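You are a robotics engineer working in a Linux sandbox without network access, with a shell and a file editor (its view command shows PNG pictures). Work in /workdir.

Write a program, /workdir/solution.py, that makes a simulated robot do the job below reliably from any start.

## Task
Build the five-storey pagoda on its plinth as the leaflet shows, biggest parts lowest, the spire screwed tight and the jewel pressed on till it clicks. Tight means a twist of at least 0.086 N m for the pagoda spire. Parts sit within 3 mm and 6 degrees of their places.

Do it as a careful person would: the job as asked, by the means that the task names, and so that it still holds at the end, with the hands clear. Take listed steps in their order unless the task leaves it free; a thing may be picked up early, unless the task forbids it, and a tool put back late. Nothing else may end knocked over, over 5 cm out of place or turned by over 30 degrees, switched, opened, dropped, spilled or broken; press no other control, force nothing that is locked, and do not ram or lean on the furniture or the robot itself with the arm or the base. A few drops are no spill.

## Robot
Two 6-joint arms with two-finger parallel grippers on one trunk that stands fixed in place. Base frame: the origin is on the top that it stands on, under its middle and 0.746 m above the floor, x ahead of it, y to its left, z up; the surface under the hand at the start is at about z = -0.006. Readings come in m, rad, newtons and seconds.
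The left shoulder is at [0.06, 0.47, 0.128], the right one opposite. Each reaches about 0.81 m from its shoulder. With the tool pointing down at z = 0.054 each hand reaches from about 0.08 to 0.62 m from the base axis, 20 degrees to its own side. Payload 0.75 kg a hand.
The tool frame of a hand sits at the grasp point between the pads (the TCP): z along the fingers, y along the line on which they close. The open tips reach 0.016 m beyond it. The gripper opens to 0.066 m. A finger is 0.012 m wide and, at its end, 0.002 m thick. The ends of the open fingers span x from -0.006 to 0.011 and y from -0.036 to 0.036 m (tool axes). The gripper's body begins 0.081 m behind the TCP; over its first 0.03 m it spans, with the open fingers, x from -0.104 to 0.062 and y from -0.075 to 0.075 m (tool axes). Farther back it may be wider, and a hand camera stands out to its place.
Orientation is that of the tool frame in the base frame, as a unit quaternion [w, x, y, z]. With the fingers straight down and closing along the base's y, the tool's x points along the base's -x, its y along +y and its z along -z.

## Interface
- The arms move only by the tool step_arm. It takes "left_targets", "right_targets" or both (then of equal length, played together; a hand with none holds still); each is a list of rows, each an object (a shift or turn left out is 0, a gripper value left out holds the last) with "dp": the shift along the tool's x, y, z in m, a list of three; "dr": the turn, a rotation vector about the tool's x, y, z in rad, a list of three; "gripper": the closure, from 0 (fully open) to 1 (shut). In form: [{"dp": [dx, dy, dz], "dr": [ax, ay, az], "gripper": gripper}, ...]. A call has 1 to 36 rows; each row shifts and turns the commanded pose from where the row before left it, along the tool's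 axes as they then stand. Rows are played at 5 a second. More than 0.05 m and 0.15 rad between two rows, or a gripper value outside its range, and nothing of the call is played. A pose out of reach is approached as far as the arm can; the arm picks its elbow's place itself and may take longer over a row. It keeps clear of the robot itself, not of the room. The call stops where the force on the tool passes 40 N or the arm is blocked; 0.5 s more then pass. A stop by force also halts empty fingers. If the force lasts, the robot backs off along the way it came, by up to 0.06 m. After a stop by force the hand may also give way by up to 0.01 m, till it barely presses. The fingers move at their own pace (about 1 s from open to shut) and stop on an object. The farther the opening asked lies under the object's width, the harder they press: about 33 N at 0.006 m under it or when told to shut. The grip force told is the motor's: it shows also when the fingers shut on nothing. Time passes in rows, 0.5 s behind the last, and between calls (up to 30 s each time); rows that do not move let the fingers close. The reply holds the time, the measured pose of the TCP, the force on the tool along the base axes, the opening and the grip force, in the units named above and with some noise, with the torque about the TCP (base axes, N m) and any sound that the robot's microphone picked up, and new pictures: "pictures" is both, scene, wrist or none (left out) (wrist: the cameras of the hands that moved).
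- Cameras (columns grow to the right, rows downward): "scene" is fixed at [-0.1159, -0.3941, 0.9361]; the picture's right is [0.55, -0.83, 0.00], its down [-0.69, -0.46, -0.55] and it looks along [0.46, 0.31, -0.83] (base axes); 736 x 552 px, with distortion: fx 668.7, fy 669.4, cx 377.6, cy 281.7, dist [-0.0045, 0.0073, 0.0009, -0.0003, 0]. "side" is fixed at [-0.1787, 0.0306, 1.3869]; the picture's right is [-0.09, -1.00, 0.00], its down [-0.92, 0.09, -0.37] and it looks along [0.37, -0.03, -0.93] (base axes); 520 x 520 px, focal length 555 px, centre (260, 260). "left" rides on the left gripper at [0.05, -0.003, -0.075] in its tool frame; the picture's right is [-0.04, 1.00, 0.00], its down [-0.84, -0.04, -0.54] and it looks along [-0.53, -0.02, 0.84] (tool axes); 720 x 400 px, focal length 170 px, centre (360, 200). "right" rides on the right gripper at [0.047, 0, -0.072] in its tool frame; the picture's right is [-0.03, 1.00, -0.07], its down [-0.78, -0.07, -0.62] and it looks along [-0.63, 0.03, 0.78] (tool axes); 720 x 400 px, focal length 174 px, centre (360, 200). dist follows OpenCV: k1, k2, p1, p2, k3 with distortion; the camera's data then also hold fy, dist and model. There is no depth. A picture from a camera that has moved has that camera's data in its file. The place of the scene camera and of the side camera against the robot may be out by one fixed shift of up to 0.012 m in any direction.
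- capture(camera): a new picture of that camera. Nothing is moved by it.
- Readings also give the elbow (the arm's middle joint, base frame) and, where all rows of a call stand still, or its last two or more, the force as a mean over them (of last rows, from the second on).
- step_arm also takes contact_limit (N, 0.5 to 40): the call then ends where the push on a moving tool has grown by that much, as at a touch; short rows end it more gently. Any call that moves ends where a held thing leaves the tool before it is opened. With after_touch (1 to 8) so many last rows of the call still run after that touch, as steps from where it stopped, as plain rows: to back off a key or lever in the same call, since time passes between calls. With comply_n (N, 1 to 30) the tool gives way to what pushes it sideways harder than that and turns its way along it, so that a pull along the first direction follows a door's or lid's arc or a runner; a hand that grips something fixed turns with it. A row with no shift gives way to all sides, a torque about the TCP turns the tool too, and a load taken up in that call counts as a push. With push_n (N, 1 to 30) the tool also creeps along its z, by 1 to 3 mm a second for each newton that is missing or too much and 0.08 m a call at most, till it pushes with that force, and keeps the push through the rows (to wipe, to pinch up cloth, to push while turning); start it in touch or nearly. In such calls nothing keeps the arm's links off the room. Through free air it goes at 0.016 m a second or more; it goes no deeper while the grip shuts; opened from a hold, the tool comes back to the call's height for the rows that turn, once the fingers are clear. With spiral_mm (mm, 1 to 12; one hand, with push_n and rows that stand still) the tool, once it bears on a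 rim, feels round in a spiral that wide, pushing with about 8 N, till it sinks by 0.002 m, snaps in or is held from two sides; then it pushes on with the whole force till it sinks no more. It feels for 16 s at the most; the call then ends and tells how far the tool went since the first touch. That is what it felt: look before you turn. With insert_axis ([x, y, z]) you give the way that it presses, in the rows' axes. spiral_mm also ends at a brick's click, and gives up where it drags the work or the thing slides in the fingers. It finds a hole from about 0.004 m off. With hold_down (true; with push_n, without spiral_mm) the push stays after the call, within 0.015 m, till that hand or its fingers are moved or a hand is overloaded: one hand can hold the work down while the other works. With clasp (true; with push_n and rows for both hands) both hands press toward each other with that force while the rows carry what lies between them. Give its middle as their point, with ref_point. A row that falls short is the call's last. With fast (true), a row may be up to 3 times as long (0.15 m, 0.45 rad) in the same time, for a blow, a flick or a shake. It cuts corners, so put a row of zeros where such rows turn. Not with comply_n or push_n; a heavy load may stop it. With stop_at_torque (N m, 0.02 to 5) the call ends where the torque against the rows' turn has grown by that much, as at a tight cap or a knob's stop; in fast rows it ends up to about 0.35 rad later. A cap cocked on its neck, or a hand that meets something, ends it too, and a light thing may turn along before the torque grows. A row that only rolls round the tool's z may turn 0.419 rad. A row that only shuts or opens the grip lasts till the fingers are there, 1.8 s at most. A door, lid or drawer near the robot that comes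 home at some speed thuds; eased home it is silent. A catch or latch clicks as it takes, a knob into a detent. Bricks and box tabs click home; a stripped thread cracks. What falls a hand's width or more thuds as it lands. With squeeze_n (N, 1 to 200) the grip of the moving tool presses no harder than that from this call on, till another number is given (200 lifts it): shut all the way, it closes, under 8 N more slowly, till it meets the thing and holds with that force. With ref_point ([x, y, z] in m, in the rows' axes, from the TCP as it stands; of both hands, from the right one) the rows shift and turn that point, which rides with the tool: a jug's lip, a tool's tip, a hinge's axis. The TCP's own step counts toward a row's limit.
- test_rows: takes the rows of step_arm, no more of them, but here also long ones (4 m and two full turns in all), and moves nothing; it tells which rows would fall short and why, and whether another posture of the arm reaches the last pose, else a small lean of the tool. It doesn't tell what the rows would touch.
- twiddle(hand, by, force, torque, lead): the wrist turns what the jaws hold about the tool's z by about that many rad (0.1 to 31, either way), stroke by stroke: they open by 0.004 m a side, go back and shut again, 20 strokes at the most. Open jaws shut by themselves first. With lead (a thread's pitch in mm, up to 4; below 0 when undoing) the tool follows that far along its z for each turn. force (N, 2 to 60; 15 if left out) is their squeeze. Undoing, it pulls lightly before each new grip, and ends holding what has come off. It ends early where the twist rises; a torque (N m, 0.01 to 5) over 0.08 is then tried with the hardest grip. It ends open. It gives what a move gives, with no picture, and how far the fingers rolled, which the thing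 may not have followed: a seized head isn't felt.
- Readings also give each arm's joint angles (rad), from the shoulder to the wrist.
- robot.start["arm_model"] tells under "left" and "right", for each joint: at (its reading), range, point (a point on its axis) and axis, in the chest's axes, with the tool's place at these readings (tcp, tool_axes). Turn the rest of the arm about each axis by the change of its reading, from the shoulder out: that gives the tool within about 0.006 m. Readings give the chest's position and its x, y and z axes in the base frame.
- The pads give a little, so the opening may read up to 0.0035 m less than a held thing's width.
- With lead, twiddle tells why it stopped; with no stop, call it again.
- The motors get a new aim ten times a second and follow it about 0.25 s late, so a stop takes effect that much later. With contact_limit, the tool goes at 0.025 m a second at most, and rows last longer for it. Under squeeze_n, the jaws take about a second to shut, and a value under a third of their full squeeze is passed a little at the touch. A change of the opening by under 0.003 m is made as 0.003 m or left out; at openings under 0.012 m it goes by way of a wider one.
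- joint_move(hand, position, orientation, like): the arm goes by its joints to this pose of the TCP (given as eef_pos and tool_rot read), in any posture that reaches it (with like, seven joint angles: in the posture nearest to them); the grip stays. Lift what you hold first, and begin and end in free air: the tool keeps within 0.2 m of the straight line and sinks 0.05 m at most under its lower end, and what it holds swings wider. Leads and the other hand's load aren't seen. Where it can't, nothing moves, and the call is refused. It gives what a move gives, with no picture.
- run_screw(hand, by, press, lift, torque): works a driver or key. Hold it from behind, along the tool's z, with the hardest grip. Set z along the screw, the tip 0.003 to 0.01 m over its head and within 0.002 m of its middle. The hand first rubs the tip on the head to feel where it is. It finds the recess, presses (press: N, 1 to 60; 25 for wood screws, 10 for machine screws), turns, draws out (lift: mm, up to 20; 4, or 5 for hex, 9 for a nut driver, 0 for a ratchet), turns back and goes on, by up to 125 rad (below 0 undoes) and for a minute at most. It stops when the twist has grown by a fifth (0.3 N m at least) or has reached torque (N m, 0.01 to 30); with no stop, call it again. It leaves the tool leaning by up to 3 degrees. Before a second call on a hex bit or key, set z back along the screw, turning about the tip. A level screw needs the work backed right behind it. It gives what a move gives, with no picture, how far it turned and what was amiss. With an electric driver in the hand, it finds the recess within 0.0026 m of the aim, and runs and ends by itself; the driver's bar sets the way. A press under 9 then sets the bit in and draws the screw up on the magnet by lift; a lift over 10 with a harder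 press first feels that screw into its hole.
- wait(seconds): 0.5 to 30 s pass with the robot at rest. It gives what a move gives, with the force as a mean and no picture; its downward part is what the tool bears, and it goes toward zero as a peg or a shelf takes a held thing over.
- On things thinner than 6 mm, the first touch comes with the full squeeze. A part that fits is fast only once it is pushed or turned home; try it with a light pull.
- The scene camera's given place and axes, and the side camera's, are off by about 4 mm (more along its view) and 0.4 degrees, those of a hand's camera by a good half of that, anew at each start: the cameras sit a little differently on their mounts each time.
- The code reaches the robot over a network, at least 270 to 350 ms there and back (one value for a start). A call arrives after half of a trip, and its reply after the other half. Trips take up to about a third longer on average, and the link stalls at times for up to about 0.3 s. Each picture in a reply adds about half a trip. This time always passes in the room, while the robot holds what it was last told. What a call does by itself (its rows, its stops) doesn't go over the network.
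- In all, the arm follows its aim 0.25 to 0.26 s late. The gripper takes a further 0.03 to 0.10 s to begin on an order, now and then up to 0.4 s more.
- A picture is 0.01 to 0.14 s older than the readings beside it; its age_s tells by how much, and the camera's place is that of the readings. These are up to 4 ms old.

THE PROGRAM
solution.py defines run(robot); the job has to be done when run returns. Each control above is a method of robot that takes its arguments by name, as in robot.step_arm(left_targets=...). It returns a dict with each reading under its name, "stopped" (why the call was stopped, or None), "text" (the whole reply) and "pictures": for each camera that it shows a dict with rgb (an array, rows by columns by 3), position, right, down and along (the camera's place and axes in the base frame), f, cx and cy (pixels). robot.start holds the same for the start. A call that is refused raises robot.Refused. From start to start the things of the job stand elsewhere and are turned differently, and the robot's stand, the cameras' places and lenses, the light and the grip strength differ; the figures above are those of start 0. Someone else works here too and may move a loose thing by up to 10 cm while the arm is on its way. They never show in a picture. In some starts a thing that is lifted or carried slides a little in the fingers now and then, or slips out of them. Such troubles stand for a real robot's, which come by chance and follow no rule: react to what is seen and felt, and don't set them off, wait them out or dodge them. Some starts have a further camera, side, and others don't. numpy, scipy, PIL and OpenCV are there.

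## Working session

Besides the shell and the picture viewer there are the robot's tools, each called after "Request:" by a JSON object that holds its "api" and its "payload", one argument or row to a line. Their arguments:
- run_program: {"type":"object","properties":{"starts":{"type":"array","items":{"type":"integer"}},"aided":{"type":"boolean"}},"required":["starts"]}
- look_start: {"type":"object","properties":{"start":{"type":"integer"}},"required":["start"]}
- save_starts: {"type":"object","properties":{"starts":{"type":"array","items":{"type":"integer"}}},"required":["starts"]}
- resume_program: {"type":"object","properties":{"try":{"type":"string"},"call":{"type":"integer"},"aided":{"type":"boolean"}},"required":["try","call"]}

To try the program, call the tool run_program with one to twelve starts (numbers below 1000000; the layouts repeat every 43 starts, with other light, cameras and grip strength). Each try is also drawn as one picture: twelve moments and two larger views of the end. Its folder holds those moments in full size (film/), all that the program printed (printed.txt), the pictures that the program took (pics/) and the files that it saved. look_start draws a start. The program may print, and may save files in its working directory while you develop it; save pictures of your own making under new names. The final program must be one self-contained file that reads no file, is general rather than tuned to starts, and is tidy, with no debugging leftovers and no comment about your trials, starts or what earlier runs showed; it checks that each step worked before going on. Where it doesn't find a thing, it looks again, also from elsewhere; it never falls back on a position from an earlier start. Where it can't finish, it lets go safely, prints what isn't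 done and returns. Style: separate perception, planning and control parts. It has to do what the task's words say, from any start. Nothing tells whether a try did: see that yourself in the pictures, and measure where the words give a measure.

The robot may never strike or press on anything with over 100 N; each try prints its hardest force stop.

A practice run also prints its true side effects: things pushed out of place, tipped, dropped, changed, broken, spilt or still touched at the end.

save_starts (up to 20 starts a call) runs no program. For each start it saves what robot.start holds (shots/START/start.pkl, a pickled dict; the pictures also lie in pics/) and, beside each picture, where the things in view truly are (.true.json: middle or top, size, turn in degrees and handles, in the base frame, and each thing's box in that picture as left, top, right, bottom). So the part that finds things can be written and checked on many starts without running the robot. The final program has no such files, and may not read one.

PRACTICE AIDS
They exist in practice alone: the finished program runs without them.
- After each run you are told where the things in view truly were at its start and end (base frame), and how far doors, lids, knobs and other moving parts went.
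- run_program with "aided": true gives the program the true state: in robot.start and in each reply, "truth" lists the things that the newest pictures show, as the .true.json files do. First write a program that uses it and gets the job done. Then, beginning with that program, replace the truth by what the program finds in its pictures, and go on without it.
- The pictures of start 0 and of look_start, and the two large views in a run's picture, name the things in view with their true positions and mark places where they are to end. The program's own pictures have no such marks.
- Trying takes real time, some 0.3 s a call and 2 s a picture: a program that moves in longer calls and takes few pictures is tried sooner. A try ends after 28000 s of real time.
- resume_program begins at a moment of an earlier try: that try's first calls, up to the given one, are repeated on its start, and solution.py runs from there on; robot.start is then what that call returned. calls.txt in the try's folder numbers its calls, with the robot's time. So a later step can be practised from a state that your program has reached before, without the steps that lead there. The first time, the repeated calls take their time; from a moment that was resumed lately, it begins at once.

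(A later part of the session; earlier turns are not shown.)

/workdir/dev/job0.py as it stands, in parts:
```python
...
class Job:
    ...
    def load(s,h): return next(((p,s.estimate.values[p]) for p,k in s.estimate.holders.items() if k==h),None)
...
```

```bash
cd /workdir && cat src/50_control.py
```

```text
# ======================================================================================================
# Control
# ======================================================================================================

class Setback(Exception):
    """A step did not work out."""


def leeway(side_mm, up_mm, tilt_deg, yaw_deg):
    return np.array([side_mm * MM, side_mm * MM, up_mm * MM, tilt_deg * DEG, tilt_deg * DEG, yaw_deg * DEG])


def timing(length, pace):
    """How far along a way each row gets, speeding up to `pace` metres a row and slowing down again."""
    for count in itertools.count(2):
        steps = np.minimum(pace, 0.003 + 0.007 * np.minimum(np.arange(count), np.arange(count)[::-1]))
        if steps.sum() >= length:
            return np.cumsum(steps) * length / steps.sum()


class Arm:
    """Drives one arm. Rows move a commanded pose, which each joint follows only across a band of slack."""

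    HALF_SLACK = np.array([3.2, 10, 4.5, 1.5, 2, 2]) * 1e-3
    FRICTION = np.array([0.07, 0.4, 0.38, 0.04, 0.06, 0.04])  # N m, as it shows in the force readings
    STIFFNESS = np.array([85, 300, 230, 85, 200, 20])  # N m a radian
    ROW_LIMITS = 0.049, 0.149
    SHIFT_SCATTER, TURN_SCATTER = 0.3 * MM, 3e-3  # of where a call lands; the second only if its rows turn

    def __init__(self, robot, estimate, hand):
        self.robot, self.estimate, self.hand = robot, estimate, hand
        self.link = estimate.links[hand]
        self.command = self.link.forward(self.joints)
        self.slack = self.HALF_SLACK.copy()
        self.slack_cov = np.array([np.diag([0.01, 0.25 * half]) ** 2 for half in self.slack])  # middle, half width
        self.random = np.random.default_rng(0)
        self.lift = 0.0

    @property
    def joints(self):
        return self.estimate.joints[self.hand]

    @property
    def tool(self):
        return self.estimate.tool(self.hand)

    @property
    def gap(self):
        return self.estimate.gaps[self.hand]

    @property
    def bearing(self):
        """How hard something pushes the tool up, beyond what the joints' friction can account for."""
        pose, slopes = self.link.jacobian(self.joints)
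        return self.lift - np.abs(np.linalg.solve(slopes, np.r_[pose[2, :3], 0, 0, 0])) @ self.FRICTION

    def ask(self, control, rows, **options):
        try:
            return control(**{f"{self.hand}_targets": rows}, **options)
        except self.robot.Refused as refusal:
            raise Setback(f"a call was refused ({refusal})") from refusal

    def call(self, rows, **options):
        reply = self.ask(self.robot.step_arm, rows, **options)
        self.estimate.read(reply)
        self.lift = reply[f"{self.hand}_ft_force"][2]
        self.estimate.hear(reply.get("heard") or "")
        reply["cut short"] = bool(reply["stopped"]) or "out of reach" in reply["text"]
        if reply["cut short"]:
            self.anchor()
        load = self.estimate.held_by(self.hand)
        if load and self.gap < 0.8 * load.hold_width - 2 * MM:
            self.estimate.release(load, spread(20, 30))
            raise Setback(f"the {load.name} slipped out of the fingers")
        return reply

    def anchor(self):
        """After a call that was cut short, the command stands about where the arm does."""
        self.command = self.link.forward(self.joints)
        self.slack_cov[:, 0, 0] = 0.01 ** 2

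    def lead(self):
        """How far the command is ahead of each joint, and the joints' answer to a twist of the tool."""
        pose, slopes = self.link.jacobian(self.joints)
        answer = np.linalg.inv(slopes)
        return answer @ untwist(inverse(pose) @ self.command), answer

    def play(self, poses, free=True, **options):
        """Commands a list of poses, one for each row. A move through free air teaches the slack."""
        before, rows = self.joints, []
        for pose in poses:
            count = int(max(norm(untwist(inverse(self.command) @ pose).reshape(2, 3), axis=1) / self.ROW_LIMITS)) + 1
            for left in range(count, 0, -1):
                step = (untwist(inverse(self.command) @ pose) / left).round(4)
                self.command = self.command @ twist(step)
                rows.append({"dp": step[:3].tolist(), "dr": step[3:].tolist()})
        for first in range(0, len(rows), 36):
            reply = self.call(rows[first:first + 36], **options)
            if reply["cut short"]:
                return reply
        if free and self.bearing < 2.5:
            self.learn(self.joints - before, free, any(any(row["dr"]) for row in rows))
        return reply

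    def learn(self, moved, ways, turned):
        """A joint that was dragged has come to rest at the trailing edge of its band."""
        lead, answer = self.lead()
        if ways is True:
            ways = np.where(np.abs(moved) > 0.0012, np.sign(moved), np.sign(lead) * (np.abs(lead) > self.slack))
        scatter = (answer ** 2 @ np.repeat([self.SHIFT_SCATTER, self.TURN_SCATTER * turned], 3) ** 2) + 0.0005 ** 2
        self.slack_cov += np.diag([0.004, 0.001]) ** 2 * min(1, moved @ moved + 0.01)
        middles = np.zeros(6)
        for i in np.flatnonzero(ways):
            slope = np.array([-1, ways[i]])
            gain = self.slack_cov[i] @ slope / (slope @ self.slack_cov[i] @ slope + scatter[i])
            middles[i], growth = gain * (lead[i] - ways[i] * self.slack[i])
            self.slack[i] = np.clip(self.slack[i] + growth, 0.3 * self.HALF_SLACK[i], 2 * self.HALF_SLACK[i])
            self.slack_cov[i] -= np.outer(gain, slope @ self.slack_cov[i])
        self.command = self.command @ twist(np.linalg.solve(answer, middles))

    def follow(self, path, pace, free=True, **options):
        """Goes through a list of joint angles at about `pace` metres a row, easing in and out."""
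        before = self.joints
        path = np.array([before, *path])
        marks = np.r_[0, np.cumsum(norm(np.diff(path, axis=0) * JOINT_LEVERS, axis=1) + 1e-9)]
        targets = np.array([np.interp(timing(marks[-1], pace), marks, column) for column in path.T]).T
        changes = np.diff(np.vstack([before, targets]), axis=0)
        ways = np.sign(changes) * (np.ptp(path, axis=0) > 0.0015)
        return self.play([self.link.forward(aim) for aim in targets + ways * self.slack],
                         free and tuple(ways[-1]), **options)

    def glide(self, goal, pace, **options):
        """Takes the tool along a straight line, as far as the arm reaches."""
        start, path = self.tool, [self.joints]
        count = int(norm(untwist(inverse(start) @ goal) * TWIST_LEVERS) / 0.01) + 1
        for share in np.arange(1, count + 1) / count:
            joints = self.estimate.joints_for(self.hand, between(start, goal, share))
            if joints is None or not self.link.allows(joints, 0.02) or np.abs(joints - path[-1]).max() > 1:
                break
            path.append(joints)
        return self.follow(path, pace, **options)

    def miss(self, goal, carried):
        """How far a frame that rides on the tool is from where the goal would put it, along the base axes."""
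        now = self.tool @ carried
        return adjoint(frame(now[:3, :3])) @ untwist(inverse(now) @ goal @ carried)

    def nudge(self, goal, carried, allowed, free=True):
        """One small shift without a turn: the one that the slack model expects to land nearest to the goal."""
        lead, answer = self.lead()
        miss = self.miss(goal, carried) / allowed
        slopes = (adjoint(frame((self.tool @ carried)[:3, :3]) @ inverse(carried)) @ np.linalg.inv(answer)
                  / allowed[:, None])
        chance = self.random.normal(size=(12, 15))
        chance = np.vstack([chance, -chance])
        bands = np.einsum("jab,njb->nja", np.linalg.cholesky(self.slack_cov), chance[:, 3:].reshape(-1, 6, 2))
        slack, best = np.abs(self.slack + bands[..., 1]), np.zeros((1, 3))
        lead = np.clip(lead + bands[..., 0], -slack, slack) + chance[:, :3] * self.SHIFT_SCATTER @ answer[:, :3].T
        for width in 0.008, 0.003, 0.001, 0.0004:
            steps = (best + width * self.random.normal(size=(1000 // len(best), *best.shape))).reshape(-1, 3)
            leads = lead + (steps @ answer[:, :3].T)[:, None]
            left = miss - (leads - np.clip(leads, -slack, slack)) @ slopes.T
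            best = steps[np.argsort((left ** 2).mean((1, 2)) + 200 * (steps ** 2).sum(1))[:10]]
        return self.play([self.command @ shift(best[0] * share) for share in (0.6, 1)], free)

    def settle(self, goal, allowed, carried=np.eye(4), tries=5):
        """Corrects until a frame that rides on the tool is within `allowed` (a twist in base axes), or is borne."""
        for _ in range(tries):
            miss = self.miss(goal, carried) / allowed
            if max(norm(miss[:3]), norm(miss[3:])) < 1 or self.bearing > 2.5:
                return
            if norm(miss[3:]) < 1:
                self.nudge(goal, carried, allowed)
            else:
                self.glide(goal, 0.005)

    def lower(self, goal, carried, lowest, step):
        """Goes straight down over a goal, step by step, till something bears the tool or it is at the height
        `lowest`. Gives the height over the goal that is left."""
        height = -self.miss(goal, carried)[2]
        for _ in range(int((height - lowest) / step) + 8):
            if height < lowest:
                break
            aim = shift(Z * max(lowest - 0.0015, height - step)) @ goal
            reply = self.nudge(aim, carried, leeway(0.5, 0.8, 1.2, 1.2), free=False)
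            before, height = height, -self.miss(goal, carried)[2]
            if reply["cut short"] or self.bearing > (1.8 if before - height < 0.7 * MM else 6):
                break
        else:
            self.anchor()  # near its own body the robot cuts small steps short without a word
        return height

    def press(self, goal, carried, more):
        """Presses down harder by `more` newtons, and stays over the goal while the joints give."""
        slopes = adjoint(frame((self.tool @ carried)[:3, :3]) @ inverse(carried)) @ self.link.jacobian(self.joints)[1]
        change = (0.8 * np.linalg.solve(slopes, self.miss(goal, carried) * [1, 1, 0, 1, 1, 1])
                  - more * slopes[2] / self.STIFFNESS)
        aim = self.link.solve(self.command)
        return self.play([self.link.forward(aim + change * share) for share in (0.5, 1)], free=False)

    def permits(self, goal):
        """Asks the robot whether it would let the tool go to a pose, with the fingers as they are."""
        target = self.estimate.joints_for(self.hand, goal)
        if target is None:
            return False
        poses = [self.command, *map(self.link.forward, np.linspace(self.joints, target, 4)[1:])]
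        steps = [untwist(inverse(before) @ after).tolist() for before, after in zip(poses, poses[1:])]
        reply = self.ask(self.robot.test_rows, [{"dp": step[:3], "dr": step[3:]} for step in steps])
        return "fall short" not in reply["text"]

    def open_to(self, gap):
        return self.call([{"gripper": float(np.clip(1 - gap / FULL_GAP, 0, 1))}])


class Body:
    """Both arms with their cameras. One arm works at a time while the other waits out of its way."""

    def __init__(self, robot):
        self.estimate = Estimate(robot.start)
        self.arms = {hand: Arm(robot, self.estimate, hand) for hand in HANDS}
        self.pictures = {hand: Picture(robot.start["pictures"][hand]) for hand in HANDS}
        self.gains, self.table_warmths, self.working = {}, dict.fromkeys(HANDS, 0.5), None
        for hand, picture in self.pictures.items():
            colours = Sight(self.estimate, hand, picture).colours_of(FINGER)
            self.gains[hand] = FINGER_COLOUR / colours[colours.sum(1) <= np.percentile(colours.sum(1), 60)].mean(0)

    def look(self, hand, focus=()):
        """Takes a picture and follows the known parts in it. Those in `focus` may have moved."""
        shot = self.arms[hand].call([{}], pictures="wrist")["pictures"][hand]
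        self.estimate.let_slide(hand)
        sight = Sight(self.estimate, hand, Picture(shot, self.gains[hand], self.table_warmths[hand]))
        sight.follow_all(focus)
        return sight

    def permits(self, hand, tool, gap, spare):
        """Whether the robot lets a hand come to a pose near the arm's own foot, with some way to spare."""
        arm = self.arms[hand]
        inward = (arm.link.foot - tool[:3, 3]) * [1, 1, 0]
        if norm(inward) > 0.27:
            return True
        if abs(arm.gap - gap) > 0.004:
            arm.open_to(gap)
        return arm.permits(shift(spare * (unit(inward) - 0.75 * Z)) @ tool)

    def travel(self, hand, joints):
        if joints is None:
            raise Setback(f"the {hand} arm can't reach there")
        if self.working == other_hand(hand):
            self.park(self.working)
        self.working = hand
        path = Surroundings(self.estimate, hand).route(joints)
        if path is None:
            raise Setback(f"the {hand} arm has no clear way")
        if self.arms[hand].follow(path, 0.022 if self.estimate.held_by(hand) else 0.032)["stopped"]:
            raise Setback(f"the {hand} arm was stopped on its way")

    def bring(self, hand, tool):
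        self.travel(hand, self.estimate.joints_for(hand, tool))

    def park(self, hand):
        link = self.estimate.links[hand]
        self.travel(hand, link.solve(frame(pointing(0), link.shoulder + [0.24, 0, 0.14])))
        self.working = None

    def view(self, hand, target, distance, aside=0.0, tilt=10 * DEG, focus=()):
        """Looks at a target from some distance, turned by `aside` from the way out from the shoulder."""
        around = Surroundings(self.estimate, hand, HANDS)
        self.travel(hand, around.viewpoint(np.array(target), distance, around.outward(target) + aside, tilt,
                                           lowest=min(0.11, 0.45 * distance)))
        if self.arms[hand].gap < 0.05 and not self.estimate.held_by(hand):
            self.arms[hand].open_to(FULL_GAP)
        return self.look(hand, focus)
```

```bash
cd /workdir && sed -n 1,270p src/60_job.py
```

```text
# ======================================================================================================
# The job: finding the parts
# ======================================================================================================

FAR, NEAR = 0.29, 0.14  # distances of the camera for a sweep and for a close look


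def nearest_hand(place):
    return HANDS[int(place[1] < 0)]


def swerve(attempt):
    """An angle by which views differ from one attempt to the next."""
    return 40 * DEG * np.sin(2.4 * attempt)


class Scout:
    """Takes the cameras to where they find what is asked for."""

    LOOKOUTS = np.array(box((0.06, 0.2, 0.34, 0.48), (-0.48, -0.3, -0.1, 0.1, 0.3, 0.48), (0,)))
    STANDS = np.array(box(np.arange(0.3, 0.72, 0.012), np.arange(-0.3, 0.3, 0.02), np.arange(-30, 31, 4) * DEG))

    def __init__(self, body):
        self.body, self.estimate = body, body.estimate
        self.votes, self.surveyed = np.zeros(len(self.STANDS)), False
        self.kit = np.zeros(3)  # about where the small parts lay at first

    def glance(self, hand, *how, **more):
        """A view that may be out of the arm's reach; then it gives None."""
        try:
            return self.body.view(hand, *how, **more)
        except Setback:
            return None

    def survey(self, attempt):
        """Finds the plinth, the leaflet, the boards and the parts, and learns the arms' errors on the way."""
        for hand in sorted(HANDS, key=lambda hand: -self.estimate.tool(hand)[2, 3]):
            self.body.park(hand)
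        for hand, side in zip(HANDS, (1, -1)):
            self.calibrate(hand, side, attempt)
            for ahead in 0.08, 0.24, 0.38, 0.5:
                sight = self.glance(hand, [ahead, 0.28 * side, 0], FAR, side * max(0, 0.45 - ahead) * 3, 0)
                if sight:
                    self.note_leaflet(sight)
                    sight.take_stock()
                    for part in SPIRE, JEWEL:
                        if part not in self.estimate.values and (part is SPIRE or SPIRE in self.estimate.values):
                            sight.search([part])
                    sight.map_boards()
        self.kit = np.mean([self.estimate.middle(part) for part in self.estimate.known() if part.kind != "roof"], 0)
        for part in PARTS[:-1]:  # the jewel is in nobody's way, and is easier to find on a cleared table
            if part not in self.estimate.values:
                self.find(part)
        self.surveyed = True

    def calibrate(self, hand, side, attempt):
        """Looks at the plinth from several sides. Its grey stone also tells the camera's colour cast."""
        body, estimate = self.body, self.estimate
        for ahead, across in box((0.28, 0.18, 0.38), (0.08, -0.03, 0.2)):
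            sight = self.glance(hand, [ahead, across * side, 0], FAR, side * 50 * DEG + swerve(attempt))
            if sight:
                sight.fit_fingers()
                sight.search([PLINTH])
                if PLINTH in sight.seen:
                    break
        else:
            raise Setback("the plinth was not found")
        cast = STONE_COLOUR / np.median(sight.colours_of(STONE), 0)
        body.gains[hand] = body.gains[hand] * cast / cast.mean() ** 0.6
        warmths = [[body.table_warmths[hand]]]
        for aside, tilt, distance in (50 * side, 15, 0.22), (0, 40, 0.26), (-50 * side, 15, 0.22):
            sight = self.glance(hand, estimate.middle(PLINTH), distance, aside * DEG, tilt * DEG)
            if sight:
                sight.fit_fingers()
                sight.search([PLINTH])
                self.votes += sight.leaflet_votes(self.STANDS)
                warmths.append(sight.table_warmths())
        body.table_warmths[hand] = np.median(np.concatenate(warmths))

    def note_leaflet(self, sight):
        self.votes += sight.leaflet_votes(self.STANDS)
        x, y, yaw = self.STANDS[self.votes.argmax()]
        self.estimate.fixtures["leaflet"] = LEAFLET, frame(turn(Z * yaw), [x, y, self.estimate.table])

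    def find(self, part, attempt=0, last=None):
        """Looks for a loose part where it was last and then all over the table, closely at whatever may be it."""
        estimate, examined = self.estimate, np.zeros((0, 3))
        last = self.kit * [0.7, 1, 0] if last is None else last
        for place in [last, *sorted(self.LOOKOUTS, key=lambda place: norm(place - last))]:
            sight = self.glance(nearest_hand(place), place, FAR - 0.03 * (attempt % 3), swerve(attempt) * 2)
            if not sight:
                continue
            sight.take_stock()
            for spot in [] if part in sight.seen else sight.spots(part)[:3]:
                if part not in estimate.values and (norm(examined - spot, axis=1) > 0.03).all():
                    examined = np.vstack([examined, spot])
                    self.examine(part, spot, attempt)
            if part in estimate.values:
                return

    def examine(self, part, spot, attempt):
        """Recognises a part afresh from close by and from two sides. Gives up once nothing like it shows there."""
        self.estimate.forget(part)
        hand, distance, sightings = nearest_hand(spot), NEAR + 0.8 * part.shape.radius, 0
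        for aside, tilt in np.array([(50, 25), (-50, 25), (0, 0)]) * DEG:
            sight = self.glance(hand, spot, distance, aside + swerve(attempt), tilt, focus=[part])
            if sight:
                sight.search([part])
                sight.map_boards()
                if part in sight.seen:
                    sightings, spot = sightings + 1, self.estimate.middle(part)
                if sightings > 1 or not (sightings or any(norm(best - spot) < 0.03 for best in sight.spots(part)[:1])):
                    return

    def study(self, part, attempt):
        """Makes sure of a loose part's pose before a grip is chosen."""
        estimate = self.estimate
        last = estimate.middle(part) * [1, 1, 0] if part in estimate.values else None
        if last is not None:
            self.examine(part, last + Z * (estimate.table + 0.01), attempt)
        if part not in estimate.values:
            self.find(part, attempt, last)
        if part not in estimate.values:
            raise Setback(f"the {part.name} was not found")
        if part is JEWEL:
            estimate.rest(part)

    def tower_views(self, attempt):
        """Looks at the tower's top from several sides, and seeks the tower where it isn't seen at once."""
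        estimate = self.estimate
        for aside in np.array([35, -35, 0, 70]) * DEG:
            top = estimate.tower[-1]
            sight = self.glance(self.body.working or HANDS[0], estimate.seat()[:3, 3], 0.12 if top.round else 0.18,
                                aside + swerve(attempt), (45 if top.round else 25) * DEG, focus=[top])
            if sight:
                for part in [part for part in estimate.tower if not part.round][:-3:-1]:
                    if not set(estimate.tower) & set(sight.seen):
                        sight.search([part], estimate.tower)
                yield sight

    def check_tower(self, attempt, coming=None):
        """Counts what is on the tower: also the coming part if it sits there after all, but none that has left."""
        estimate, sightings = self.estimate, Counter()
        last = estimate.values.pop(coming, None)
        for sight in self.tower_views(attempt):
            sightings.update(list(sight.seen))
            if coming:
                estimate.expect_on_tower(coming, spread(0.7, 1.5))
                sight.follow(coming, False)
                if coming in sight.seen and estimate.count_in(coming):
                    return
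                estimate.forget(coming)
            if sightings[estimate.tower[-1]] > bool(coming):
                break
        if last is not None:
            estimate.locate(coming, last)
        if not any(sightings[part] for part in estimate.tower):
            raise Setback("the tower was not found")
        while not sightings[estimate.tower[-1]]:
            estimate.tower.pop()


# ======================================================================================================
# The job: building
# ======================================================================================================

class Stacker:
    """Takes a part from where it lies and puts it on the tower."""

    # Where a hole is felt for: ahead and sideways. The camera is least sure along its view.
    ASIDES = np.array([(0, 0), (0, 0), (1.4, 0), (-1.4, 0), (0, 1.2), (0, -1.2), (2.7, 0), (-2.7, 0)]) * MM

    def __init__(self, body, scout):
        self.body, self.scout, self.estimate = body, scout, body.estimate
        self.lay = np.eye(4)  # how the part in the hand lay before
        self.snags = []

    def add(self, part, attempt):
        if attempt:
            self.scout.check_tower(attempt, part)
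        if len(self.estimate.tower) != PARTS.index(part):
            return
        if attempt or part.round or part not in self.estimate.values:
            self.scout.study(part, attempt)
        permits = functools.partial(self.body.permits, spare=0.004 if attempt % 3 < 2 else 0)
        pick = Planner(self.estimate, part, attempt, permits, self.snags).pick()
        if pick.hand is None:
            raise Setback(f"the fingers can't get at the {part.name}")
        self.take(part, pick, wary=attempt < 2)
        if pick.interim is None:
            self.put_on(part, pick.hand, attempt)
        else:
            self.lay_down(part, pick.hand, pick.interim @ pick.grip)

    def take(self, part, pick, wary):
        body, estimate, arm = self.body, self.estimate, self.body.arms[pick.hand]
        hover = 0.009 if part.round else 0.002  # the tips feel their way down from here

        def goal(back=0.0):
            return shift(Z * min(back, hover) / 2) @ stance(estimate, part) @ pick.grip @ shift(-back * Z)

        def check(strictly):
            sight = body.look(pick.hand, [part])
            if strictly:
                sight.take_stock()
            if (strictly and part not in sight.seen) or norm(untwist(inverse(planned) @ goal()) * TWIST_LEVERS) > 0.03:
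                raise Setback(f"the {part.name} is not where it was")
            joints = estimate.joints_for(pick.hand, goal())
            if joints is None or Surroundings(estimate, pick.hand, [part]).clearance(joints, pick.gap) < -MM:
                raise Setback(f"the way to the {part.name} is no longer free")

        planned = goal()
        arm.open_to(pick.gap)
        body.bring(pick.hand, goal() @ STAND_OFF)
        check(True)
        arm.glide(goal(0.015), 0.01)
        arm.settle(goal(0.015), leeway(1.5, 3, 1, 1), tries=2)
        check(wary)
        arm.glide(shift(hover * Z) @ goal(), 0.004)
        if part.round:
            arm.settle(shift(hover * Z) @ goal(), leeway(0.8, 2, 1.2, 1.5), PAD_MIDDLE, tries=3)
            arm.lower(goal(), PAD_MIDDLE, MM, 0.0035)
        else:
            arm.settle(goal(), leeway(1, 1, 1.2, 1.5), PAD_MIDDLE)
        if norm(arm.miss(goal(), PAD_MIDDLE)[:3]) > (3 if part.round else 4.5) * MM:
            self.snags += [apply(arm.tool, TIP_CORNERS.mean(0) + Y * side * pick.gap / 2) for side in (-1, 1)]
            arm.glide(shift(0.012 * Z) @ arm.tool, 0.004, free=False)
            raise Setback(f"the fingers didn't get down to the {part.name}")
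        self.lay = stance(estimate, part)
        along_pads = untwist(inverse(arm.tool) @ goal()) * [1, 0, 1, 0, 1, 0]
        arm.open_to(0)
        excess, allowed = arm.gap + 1.1 * MM - part.hold_width * estimate.scale, (3 if part.round else 1.8) * MM
        if abs(excess) > allowed and pick.interim is None:
            raise Setback(f"the fingers shut to {arm.gap / MM:.0f} mm, which doesn't suit the {part.name}")
        estimate.attach(part, pick.hand, twist(along_pads) @ inverse(pick.grip))
        self.lift(part, pick.hand)

    def lift(self, part, hand):
        arm = self.body.arms[hand]
        for stop in [step @ arm.tool for step in way_out(self.estimate, part)]:
            arm.glide(stop, 0.004)
            arm.settle(stop, leeway(3, 2.5, 3, 3), tries=2)
        arm.glide(lifted(arm.tool), 0.008)
        self.body.look(hand, [part])

    def put_on(self, part, hand, attempt):
        body, estimate, arm = self.body, self.estimate, self.body.arms[hand]

        def goal(height=0.0, aside=(0, 0)):
            tool = estimate.seat(yaw) @ inverse(estimate.values[part])
            return shift(turn(Z * (heading(tool[:, 1]) - np.pi / 2)) @ [*aside, height]) @ tool

        def check(*focus):
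            if body.look(hand, focus).misses_tower() and attempt % 3 < 2:
                raise Setback("the tower is not where it was")

        cost, yaw = Planner(estimate, part, attempt).seat(hand, inverse(estimate.values[part]))
        if cost == np.inf:
            raise Setback(f"the {part.name} can't go on the tower as it is held")
        peg = peg_height(estimate)
        home = part.proud + min((peg - part.proud) / 2, 0.005)  # a part that stops under this height has gone on
        body.bring(hand, Surroundings(estimate, hand, HANDS).peek(goal(peg + 0.025), body.pictures[hand]))
        check(part, estimate.tower[-1])
        for aside in self.ASIDES:
            arm.glide(goal(peg + 0.014), 0.012)
            arm.glide(goal(peg + 0.005), 0.004)
            arm.settle(goal(peg + 0.004), leeway(1, 2, 0.6, 0.6), estimate.values[part])
            check(part)
            arm.settle(goal(peg + 0.002, aside), leeway(0.5, 1.5, 0.9, 0.9), estimate.values[part])
            left = arm.lower(goal(0, aside), estimate.values[part], peg - 0.004, 0.002)
```

```bash
cd /workdir && sed -n 271,520p src/60_job.py
```

```text
            if left < peg - 0.004:
                left = arm.lower(goal(0, aside), estimate.values[part], part.proud + 0.8 * MM, 0.005)
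            if not home < left < peg + 0.004:
                break
            estimate.shake_tower()
        if left > home:
            raise Setback(f"the {part.name} didn't go on")
        self.let_go(part, hand)
        estimate.shake_tower()
        if part not in body.look(hand, [part]).seen or not estimate.count_in(part):
            raise Setback(f"the {part.name} wasn't seen to sit on the tower")

    def let_go(self, part, hand):
        arm = self.body.arms[hand]
        self.estimate.release(part, spread(1, 1.5))
        arm.open_to(arm.gap + (0.022 if part.round else 0.016))
        arm.glide(arm.tool @ retreat(part, self.estimate.pose(part)), 0.008)

    def lay_down(self, part, hand, goal):
        arm = self.body.arms[hand]
        self.body.bring(hand, lifted(goal))
        arm.glide(shift(0.008 * Z) @ goal, 0.008)
        arm.lower(goal, PAD_MIDDLE, -0.004, 0.0025)
        self.let_go(part, hand)

    def free_hands(self):
        """After a setback: lays down what a hand holds, or else opens it and draws it back."""
        for hand, arm in self.body.arms.items():
            part = self.estimate.held_by(hand)
            if part:
                arm.glide(shift(0.03 * Z) @ arm.tool, 0.006)
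                grip = inverse(self.estimate.values[part])
                places = Planner(self.estimate, part).resting_places(hand, grip, self.lay)
                self.lay_down(part, hand, next(places, self.lay) @ grip)
            elif hand == self.body.working:
                arm.open_to(arm.gap + 0.016)
                arm.glide(arm.tool @ STAND_OFF, 0.01)


class Finisher:
    """Screws the spire tight, squares the tower up again and presses the jewel home."""

    # N m: the growth that stops a stroke, and the reading (with the joints' friction in it) of slipping fingers
    SNUG, TIGHT = (0.06, 0.135), (0.11, 0.19)
    HARDEST_PRESS = 33  # N

    def __init__(self, body, scout):
        self.body, self.scout, self.estimate = body, scout, body.estimate
        self.snug = self.square = self.inspected = False

    def expect(self, part, attempt):
        if attempt:
            self.scout.check_tower(attempt)
        if part not in self.estimate.tower:
            raise Setback(f"the {part.name} is no longer on the tower")

    def straddle(self, attempt):
        """Brings open fingers round the spire from the side."""
        self.expect(SPIRE, attempt)
        estimate, strokes = self.estimate, Planner(self.estimate, SPIRE, attempt).strokes()
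        if strokes is None:
            raise Setback("no hand can turn the spire where it stands")
        arm = self.body.arms[strokes.hand]
        arm.open_to(0.048)
        self.body.bring(strokes.hand, self.beside(strokes))
        if SPIRE not in self.body.look(strokes.hand, [SPIRE]).seen:
            raise Setback("the spire is not where it was")
        arm.glide(screwing_pose(estimate, strokes.middle, strokes.tilt), 0.012)
        return strokes

    def beside(self, strokes):
        return (shift(turn(Z * strokes.middle) @ [-0.045, 0, 0.01])
                @ screwing_pose(self.estimate, strokes.middle, strokes.tilt))

    def swing(self, strokes, to, **options):
        """Swings the tool round the spire's axis to the heading `to`."""
        arm, estimate = self.body.arms[strokes.hand], self.estimate
        now = strokes.middle + wrap(heading(arm.tool[:, 1]) - np.pi / 2 - strokes.middle)
        path = [estimate.joints_for(strokes.hand, screwing_pose(estimate, yaw, strokes.tilt))
                for yaw in np.linspace(now, to, int(abs(to - now) / (5 * DEG)) + 2)[1:]]
        return arm.follow([joints for joints in path if joints is not None], 0.04, **options)

    def stroke(self, strokes, headings, stopping, slipping):
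        """Grips the spire at the first heading, turns it through the others and lets go. Tells whether it resisted."""
        arm = self.body.arms[strokes.hand]
        self.swing(strokes, headings[0])
        arm.settle(shift(MM * Z) @ screwing_pose(self.estimate, headings[0], strokes.tilt), leeway(1.5, 2, 2, 5),
                   PAD_MIDDLE, tries=2)
        arm.open_to(0)
        if abs(arm.gap - SPIRE.hold_width) > 4 * MM:
            raise Setback("the fingers missed the spire")
        reply = [self.swing(strokes, to, free=False, stop_at_torque=stopping) for to in headings[1:]][-1]
        rolled_out = arm.gap < SPIRE.hold_width - 4 * MM
        arm.open_to(0.045)
        return bool(reply["stopped"]) or reply[f"{strokes.hand}_wrist_torque"][2] > slipping or rolled_out

    def withdraw(self, strokes):
        self.swing(strokes, strokes.middle)
        self.body.arms[strokes.hand].glide(self.beside(strokes), 0.015)

    def watch(self, hand, winding=None):
        """Looks at the tower after a stroke, expecting its top roof to be wound by some angle."""
        if winding is None:
            self.estimate.shake_tower()
        else:
            self.estimate.wind_tower(winding)
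        self.estimate.loosen(SPIRE, spread([0, 0, 0.7], 0))
        if not set(self.estimate.tower) & set(self.body.look(hand).seen):
            raise Setback("the tower is not where it was")

    def run_down(self, strokes):
        """Turns the spire in long strokes till it resists."""
        for count in range(int(7 * 360 * DEG / (strokes.first - strokes.last))):
            resisted = self.stroke(strokes, (strokes.first, strokes.last), *self.SNUG)
            if resisted or count % 4 == 0:
                self.watch(strokes.hand, -7 * DEG if self.estimate.winding(ROOFS[-1]) > -3 * DEG else None)
            if resisted:
                self.snug = self.estimate.daylight(SPIRE) < 0.6 * MM
                return
        self.withdraw(strokes)
        raise Setback("the spire keeps turning")

    def tighten(self, attempt):
        """Once the spire is snug only short strokes follow, so that it can't roll far in slipping fingers. It is
        tight when it has resisted twice, or has outlasted more strokes than the thread that was left could take."""
        strokes, resisted = self.straddle(attempt), 0
        for _ in range(8):
            if not self.snug:
                self.run_down(strokes)
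            for count in range(18):
                resisted += self.stroke(strokes, strokes.middle + np.array([17, -17]) * DEG, *self.TIGHT)
                self.snug |= resisted > 0
                self.watch(strokes.hand)
                if resisted == 2 or (count and not self.snug):
                    break
            if self.snug:
                self.estimate.fastened.add(SPIRE)
                self.snug = self.square = False
                break
        self.withdraw(strokes)

    def twist_left(self):
        return max(abs(self.estimate.winding(roof)) for roof in ROOFS)

    def square_up(self, attempt):
        """Screwing winds the storeys round within their play. The upper joints give first, so the spire is turned
        back too far, to reach the lower ones, and is then rocked to the middle."""
        strokes = self.straddle(attempt)
        windings = np.r_[self.estimate.winding(ROOFS[-1]), np.array([6.5, -3, 0]) * DEG]
        self.stroke(strokes, strokes.middle + windings, *self.SNUG)
        self.withdraw(strokes)
        self.watch(strokes.hand, 0.0)
        self.square = self.twist_left() < (3.6 + 0.1 * attempt ** 2) * DEG

    def inspect(self, attempt):
        self.estimate.shake_tower()
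        self.scout.check_tower(attempt)
        self.square = self.twist_left() < min(4.8 + 0.4 * attempt, 6) * DEG
        self.inspected = self.square and JEWEL in self.estimate.tower

    def press_jewel(self, attempt):
        """Presses on the jewel's tip with the backs of the shut fingers, harder and harder till it clicks."""
        self.expect(JEWEL, attempt)
        body, estimate = self.body, self.estimate
        cost, hand, yaw = Planner(estimate, JEWEL, attempt).press()
        if cost == np.inf:
            raise Setback("no hand can press on the jewel where it stands")
        arm = body.arms[hand]

        def goal(height=0.0):
            return shift(height * Z) @ pressing_pose(estimate, yaw)

        arm.open_to(0.04)
        body.bring(hand, goal(0.02) @ shift(-0.03 * Z))
        if not {SPIRE, JEWEL} & set(body.look(hand, [SPIRE]).seen):
            raise Setback("the spire is not where it was")
        arm.open_to(0)
        arm.glide(goal(0.012), 0.008)
        arm.settle(goal(0.006), leeway(0.8, 2, 1.5, 1.5), PRESS_POINT, 4)
        arm.lower(goal(), PRESS_POINT, -0.006, 0.002)
        for _ in range(16):
            if JEWEL in estimate.fastened or arm.lift > self.HARDEST_PRESS or arm.miss(goal(), PRESS_POINT)[2] > 0.006:
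                break
            arm.press(goal(), PRESS_POINT, 3)
        arm.glide(goal(0.015), 0.004, free=False)
        arm.glide(arm.tool @ STAND_OFF, 0.015)


class Job:
    """Works through the leaflet's steps, trying each again after a setback."""

    TRIES = 9

    def __init__(self, robot):
        self.body = Body(robot)
        self.scout = Scout(self.body)
        self.stacker, self.finisher = Stacker(self.body, self.scout), Finisher(self.body, self.scout)

    def open_steps(self):
        estimate, finisher = self.body.estimate, self.finisher
        adding = [(part in estimate.tower, f"put the {part.name} on", functools.partial(self.stacker.add, part))
                  for part in PARTS[1:]]
        steps = [(self.scout.surveyed, "find the parts", self.scout.survey), *adding[:-1],
                 (SPIRE in estimate.fastened, "screw the spire tight", finisher.tighten),
                 (finisher.square, "square the storeys up", finisher.square_up), adding[-1],
                 (JEWEL in estimate.fastened, "press the jewel till it clicks", finisher.press_jewel),
                 (finisher.inspected, "inspect the pagoda", finisher.inspect)]
        return [(name, action) for done, name, action in steps if not done]

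    def attempt(self, name, action, *arguments):
        try:
            action(*arguments)
        except Setback as setback:
            print(f"Trying to {name}: {setback}.")
            return False
        return True

    def work(self):
        tries = Counter()
        while self.open_steps() and tries[self.open_steps()[0][0]] < self.TRIES:
            name, action = self.open_steps()[0]
            if self.body.estimate.holders or not self.attempt(name, action, tries[name]):
                self.attempt("free the hands", self.stacker.free_hands)
            tries[name] += 1
        if self.body.working:
            self.attempt("clear the hands", self.body.park, self.body.working)
        left = [name for name, _ in self.open_steps()]
        print("Not done: " + "; ".join(left) + "." if left else "The pagoda is built.")


def run(robot):
    Job(robot).work()
```

```bash
cd /workdir && cat dev/harness.py && ls shots | wc -l && python3 - <<'P'
import json,glob
f=sorted(glob.glob('shots/11/pics/*.true.json')+glob.glob('shots/11/*.true.json'))
print(f)
d=json.load(open(f[0]))
for t in (d if isinstance(d,list) else d.get('things',d)):
    if 'spire' in str(t): print(t)
P
```

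```text
from rig import *
import gzip,traceback,resource
PX=[None]
def say(*a):
    px=PX[0]; print(' ',*a,file=px.f,flush=True); print(px.n,*a,file=open('say.txt','a'))
def err(E,p):
    T=PX[0].T
    if tname(p) not in T or p not in E.values: return ''
    t=T[tname(p)]; return '%s%s %.0f/%d'%(short(p),((E.middle(p)-t['centre'])*1000).round(1),angle(E.pose(p)[:3,2],Z)/DEG,t['tilt'])
def wrapm(cls,name,after=None,before=None):
    f=getattr(cls,name)
    def g(s,*a,**k):
        if before: before(s,*a,**k)
        r=f(s,*a,**k)
        if after: after(s,r,*a,**k)
        return r
    g.__name__=name; setattr(cls,name,g)
def seen(S): return ' '.join('%s:%d/%d'%(short(p),q*10,c) for p,(q,c) in S.seen.items())
def pre_follow(S,focus=()):
    pic=S.picture; px=PX[0]
    with gzip.open('v%03d.pk'%px.n,'wb',1) as f:
        shot=dict(px.last['pictures'][S.hand]); g=pic.rgb.reshape(-1,3).sum(0,dtype=float)/shot['rgb'].reshape(-1,3).sum(0); shot['rgb']=cv2.imencode('.png',shot['rgb'])[1]
        pickle.dump((S.estimate,S.hand,shot,g,pic.table_warmth,focus),f)
def post_follow(S,r,focus=()): say('look',S.hand[0],seen(S),'|',*[err(S.estimate,p)+('' if p in S.seen else ' UNSEEN') for p in focus])
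wrapm(Sight,'follow_all',post_follow,pre_follow)
wrapm(Sight,'search',lambda S,r,parts,doubted=(): say('search',*[err(S.estimate,p) or short(p) for p in parts if p in S.seen],'| not',*[short(p) for p in parts if p not in S.seen]))
wrapm(Arm,'settle',lambda A,r,goal,al,carried=np.eye(4),tries=5: say('settle',(A.miss(goal,carried)*1000).round(1),'b %.1f'%A.bearing))
wrapm(Arm,'lower',lambda A,r,goal,carried,*a: say('lower',(A.miss(goal,carried)*1000).round(1),'b %.1f'%A.bearing))
wrapm(Arm,'press',lambda A,r,goal,carried,*a: say('press',(A.miss(goal,carried)*1000).round(1),A.lift,'snap'*(JEWEL in A.estimate.fastened)))
wrapm(Planner,'pick',lambda P,k: say('pick',k.hand and (round(k.cost,1),k.hand,round(np.arctan2(-k.grip[2,0],-k.grip[2,2])/DEG),round(k.gap*1000),k.interim is not None and k.interim[:3,3])))
wrapm(Arm,'permits',lambda A,r,g: say('permits',r))
wrapm(Finisher,'inspect',lambda s,r,*a: say('inspect',*tw(s.estimate)))
wrapm(Planner,'strokes',lambda P,k: say('strokes',k and (k.hand,np.array(k[1:])/DEG)))
wrapm(Stacker,'take',lambda s,r,part,pick,**k: say('held',(untwist(s.estimate.values[part]@pick.grip)*1000).round(1),'gap',round((s.estimate.gaps[pick.hand]-part.hold_width*s.estimate.scale)*1000,1)))
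def tw(E):
    T=PX[0].T; return np.round([E.winding(p)/DEG for p in ROOFS]),[round(wrap(T[tname(p)]['yaw']-T['pagoda plinth']['yaw'],90)) for p in PARTS[1:11] if T],T and (T['pagoda plinth']['yaw'],T['pagoda spire']['yaw'],T['pagoda spire']['foot_top_z']),'h %.1f'%((E.pose(SPIRE)[2,3]-E.pose(ROOFS[4])[2,3]-ROOFS[4].seat*E.scale)*1000)
wrapm(Finisher,'stroke',lambda s,r,k,h,*t: say('stroke',np.diff(h)/DEG,t,r))
wrapm(Finisher,'watch',lambda s,r,*a: say('watch',*tw(s.estimate)))
def post_survey(s,r,*a):
    E=s.estimate; say('scale %.3f'%E.scale,s.body.gains,s.body.table_warmths,*[err(E,p)+';' for p in PARTS]); L=E.fixtures['leaflet'][1]; say('leaflet',apply(L,X*.096),heading(L[:,0])/DEG-90,PX[0].T.get('pagoda leaflet'))
wrapm(Scout,'survey',post_survey)
def pre_attempt(s,name,action,*a):
    say('STEP',name,*a,'t',PX[0].__dict__.get('last',{}).get('time_s')); pickle.dump((PX[0],(s,)),gzip.open('c%03d.ck'%PX[0].n,'wb',1))
    if STOP[0] and STOP[0] in name: raise KeyboardInterrupt
wrapm(Job,'attempt',None,pre_attempt)
STOP=[None]
def lprint(*a): say('PRINT',*a); print(PX[0].n,*[str(x)[-70:] for x in a])
lib.print=lprint
def go(robot,ck=None,stop=None):
    STOP[0]=stop; t0=time.time()
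    if ck:
        px,(job,)=pickle.load(gzip.open('/workdir/runs/'+ck+'.ck')); n,T=px.n,px.T; px.__init__(robot); px.n=n; px.T={**T,**px.T}; PX[0]=px
    else: PX[0]=px=Proxy(robot); job=Job(px)
    try: job.work()
    except KeyboardInterrupt: pass
    except Exception: say(traceback.format_exc()); print(traceback.format_exc()[-300:])
    print(px.n,'calls %.0f min cpu %.0f s %d MB'%((time.time()-t0)/60,time.process_time(),resource.getrusage(0).ru_maxrss/1000))
150
['shots/11/pics/000_left.true.json', 'shots/11/pics/000_right.true.json', 'shots/11/pics/000_scene.true.json', 'shots/11/pics/000_side.true.json']
{'name': 'pagoda spire', 'centre': [0.381, -0.407, 0.007], 'size': [0.022, 0.022, 0.072], 'yaw': 24.0, 'tilt': 85, 'foot_top_z': [-0.01, 0.024]}
{'name': 'spire jewel', 'centre': [0.308, -0.417, 0.001], 'size': [0.014, 0.014, 0.019], 'yaw': 162.0, 'tilt': 90, 'foot_top_z': [-0.006, 0.008]}
```

```bash
cd /workdir && awk 'length>120 {print FILENAME": "FNR}' src/*.py; grep -n "spire" runs/048_start408/say.txt | head -60
```

```text
228:395 STEP put the spire on 0 t 863.7
278:502 PRINT Trying to put the spire on: the spire didn't go on.
281:513 STEP put the spire on 1 t 1063.3
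305:550 STEP screw the spire tight 0 t 1151.8
```

```bash
cd /workdir && sed -n 228,304p runs/048_start408/say.txt | cut -c1-170; python3 - <<'P'
import json,glob,collections
c=collections.Counter()
for s in glob.glob('shots/*'):
    for f in glob.glob(s+'/pics/*.true.json'):
        d=json.load(open(f)); d=d if isinstance(d,list) else d.get('things',d)
        t=[t for t in d if t['name']=='pagoda spire']
        if t: c[t[0].get('tilt')]+=1; break
print(sorted(c.items(),key=lambda e:e[0] or 0))
P
```

```text
395 STEP put the spire on 0 t 863.7
399 look r  |  UNSEEN
399 search | not sp
401 look r  |  UNSEEN
401 search sp[-0.1 -2.4 -6.4] 89/94 | not
403 look r pl:9/0 | sp[-0.1 -2.4 -6.4] 89/94 UNSEEN
403 search | not sp
403 pick (np.float64(4.2), 'right', -90, 28, False)
406 look r sp:6/11 | sp[-1.2 -1.6 -6.4] 87/94
406 search | not
407 settle [ 0.3 -1.3 -0.6 -5.3  1.  -2.7] b -0.9
408 look r sp:7/5 | sp[-1.1 -1.5 -6.1] 86/94
408 search | not
410 settle [-0.4  0.5  0.8 -2.   3.1  4.7] b -2.1
413 lower [ 0.1 -0.5 -0.4 -6.1 13.1  3.4] b 0.4
416 look r sp:6/6 | sp[-0.1 -0.9 -6. ] 85/94
416 held [-0.7  0.1 -0.5 -7.  31.6 -9.8] gap 0.1
419 look r ro4:9/14 | sp[-3.5  0.6 -5.5] 1/10 UNSEEN ro4[-3.   0.8 -3.2] 0/0
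421 settle [-0.3 -0.9  0.   4.9  1.  -3.6] b -0.6
422 look r ro4:8/1 | sp[-3.7  0.9 -5.8] 0/9 UNSEEN
423 settle [ 0.2 -0.2  0.1  6.2 -0.  -4.2] b -0.5
427 lower [  0.7  -0.2  -8.7 -11.1  -0.4  -5.4] b 3.2
430 settle [ 0.7  0.2 -0.2  4.5 -3.3 -2.7] b -2.4
431 look r ro4:8/1 | sp[-3.7  0.8 -6.4] 0/9 UNSEEN
432 settle [-0.3  0.2  0.6  3.7 -2.2 -5.5] b -1.6
438 lower [  0.1  -1.2  -8.7 -16.3   7.1  -2. ] b 3.1
440 settle [-0.4 -0.2 -1.2 -4.1  2.9  0.6] b -1.2
441 look r ro4:9/1 | sp[-4.1  0.5 -5.4] 0/9 UNSEEN
442 settle [ 0.4 -0.2  0.4 -4.8  3.6 -1.8] b -0.4
446 lower [ -0.6  -0.3  -9.  -14.8  -0.5   1.3] b 3.1
449 settle [ 0.4  0.2  0.6 -2.1 -2.6 -0.2] b -0.9
450 look r ro4:8/0 | sp[-4.6  1.4 -6.1] 0/9 UNSEEN
451 settle [ 0.4 -0.1 -0.2 -1.2 -0.9  4.9] b -1.9
456 lower [  0.4  -0.5  -8.3 -14.7   1.7   6.7] b 2.6
459 settle [-0.6  0.2  0.2 -0.2  2.7  4.6] b -0.9
460 look r ro4:7/2 | sp[-4.   1.2 -5.8] 0/9 UNSEEN
465 settle [-0.8 -0.8 -2.5 -2.7  2.9 -3.1] b -2.3
475 lower [ -0.    0.3  -8.9 -23.5  13.1  -2.3] b 2.1
477 settle [-0.2  0.2 -1.4 -1.6 -2.2 -3.8] b -0.4
478 look r ro4:8/0 | sp[-4.   1.4 -6.1] 0/9 UNSEEN
479 settle [-0.4 -0.1 -0.1  0.1 -3.4 -2.6] b -1.3
483 lower [ -0.3  -0.2  -8.7 -13.8  -4.2   1.1] b 4.0
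485 settle [ 0.4  0.5 -1.  -0.5 -2.5  1.6] b -0.5
486 look r ro4:8/0 | sp[-3.7  0.8 -5.5] 0/9 UNSEEN
488 settle [-0.3  0.1  0.3  7.  -7.  -4.5] b -2.4
492 lower [-0.2 -0.2 -9.1 -2.4 -0.3 -4.6] b 2.2
495 settle [-0.2 -0.2  0.3 -0.9  2.  -0.1] b -0.3
496 look r ro4:8/0 | sp[-4.3  1.5 -5.8] 0/9 UNSEEN
497 settle [ 0.2 -0.2 -0.3 -0.3  2.9 12.9] b -0.8
502 lower [  0.   -0.7  -8.3 -12.9   3.6  15.4] b 3.5
502 PRINT Trying to put the spire on: the spire didn't go on.
502 STEP free the hands t 1037.0
511 lower [-0.6 -0.7  5.5 -8.9 -5.2 -3.6] b -1.0
513 STEP put the spire on 1 t 1063.3
516 look r ro4:9/3 ro3:10/1 ro2:10/0 ro0:10/0 | ro4[-3.9 -0.6 -3.1] 0/0
518 look r ro4:9/3 ro3:9/0 ro0:10/0 | ro4[-3.3 -0.9 -3.1] 0/0
520 look r ro0:6/0 pl:9/1 ro1:7/0 ro2:6/1 st4:6/1 |  UNSEEN
520 search sp[-5.  -0.9 -4.4] 93/94 | not
522 look r sp:8/2 | sp[-4.6 -1.4 -3.5] 94/94
522 search sp[-4.6 -1.4 -3.5] 94/94 | not
522 pick (np.float64(2.7), 'right', -90, 28, False)
525 look r sp:9/0 | sp[-4.5 -1.4 -3.7] 94/94
525 search | not
526 settle [-0.2 -0.9 -0.4  0.1 -4.  -3.1] b 0.1
527 look r sp:9/0 | sp[-4.4 -1.4 -3.9] 94/94
527 search | not
529 settle [-0.   0.5  0.8  3.8 -9.  -3.3] b -1.3
532 lower [-1.3 -0.8  0.3  3.  -5.5 -1.6] b -2.0
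535 look r sp:9/9 pl:10/2 | sp[-3.8 -1.2 -4.6] 95/94
535 held [  1.5   0.1  -0.4  -5.9 -16.1 -26.8] gap 0.1
538 look r ro4:9/8 sp:8/2 | sp[-3.2  0.3 -2.4] 1/1 ro4[-3.4 -0.3 -3. ] 0/0
540 settle [-0.1 -0.2  0.   7.6  6.7  1.5] b -0.6
541 look r ro4:8/3 sp:7/0 | sp[-2.6 -0.2 -1.7] 0/1
541 settle [ 0.   0.3 -1.1  5.2  6.1  2.7] b -0.5
545 lower [-0.1  0.1 -6.3  3.6  2.2  2.6] b 0.1
547 lower [-0.  -0.2 -3.4 -8.6 -3.5  2.8] b 2.6
550 look r ro4:8/4 ro0:9/1 pl:9/6 sp:8/1 | sp[-3.  -0.3 -1.5] 0/0
[(0, 3), (81, 3), (85, 8), (90, 3), (94, 82), (95, 39), (96, 3), (102, 3), (106, 3), (107, 3)]
```

```bash
cd /workdir && cat dev/qv.py dev/pk.py && python3 dev/qv.py 048_start408 406:sp 416:sp 422:sp 541:sp
```

```text
from pk import *
def qshot(S,p,size=330):
    E=S.estimate; M=inverse(E.camera(S.hand))@E.pose(p)@E.sized; pic=S.picture
    u=pic.project(apply(M,p.shape.points)); c=(u.min(0)+u.max(0))/2; w=min(400,np.ptp(u,axis=0).max()*1.3+10); z=size/w
    im=cv2.warpAffine(np.clip(pic.rgb,0,255).astype(np.uint8),np.c_[np.eye(2)*z,size/2-c*z],(size,size),flags=cv2.INTER_CUBIC)
    o=pic.outline(p.shape,M,S.things([p]),6/z)
    if len(o.points):
        px=pic.project(apply(M,o.points)); off,sure=pic.find_edges(px,o,2)
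        for v,a,b in zip(((px-c)*z+size/2).round().astype(int),off,sure): cv2.circle(im,tuple(map(int,v)),1,(0,0,255) if b<=.15 else (255,0,255) if abs(a)>1 else (0,255,0),-1)
    cv2.putText(im,short(p)+' %.2f/%d'%S.seen.get(p,(0,0)),(2,12),0,.45,(255,255,0)); return im
if __name__=='__main__':
    ims=[]
    for a in sys.argv[1:]:
        if 'start' in a: run=a; continue
        n,names=a.split(':'); S,f=pk(run,int(n)); S.follow_all(f)
        for p in PARTS:
            if short(p) in names.split(',') and p in S.estimate.values: ims.append(qshot(S,p)); cv2.putText(ims[-1],run[9:]+':'+n,(2,324),0,.45,(255,255,0))
    save('s.png',grid(ims,4))
from du import *
import gzip
def pk(run,n):
    E,h,shot,g,w,focus=pickle.load(gzip.open(glob.glob('/workdir/runs/%s/v%03d.pk'%(run,n))[0])); shot['rgb']=cv2.imdecode(shot['rgb'],1)
    return Sight(E,h,Picture(shot,g,w)),focus
```

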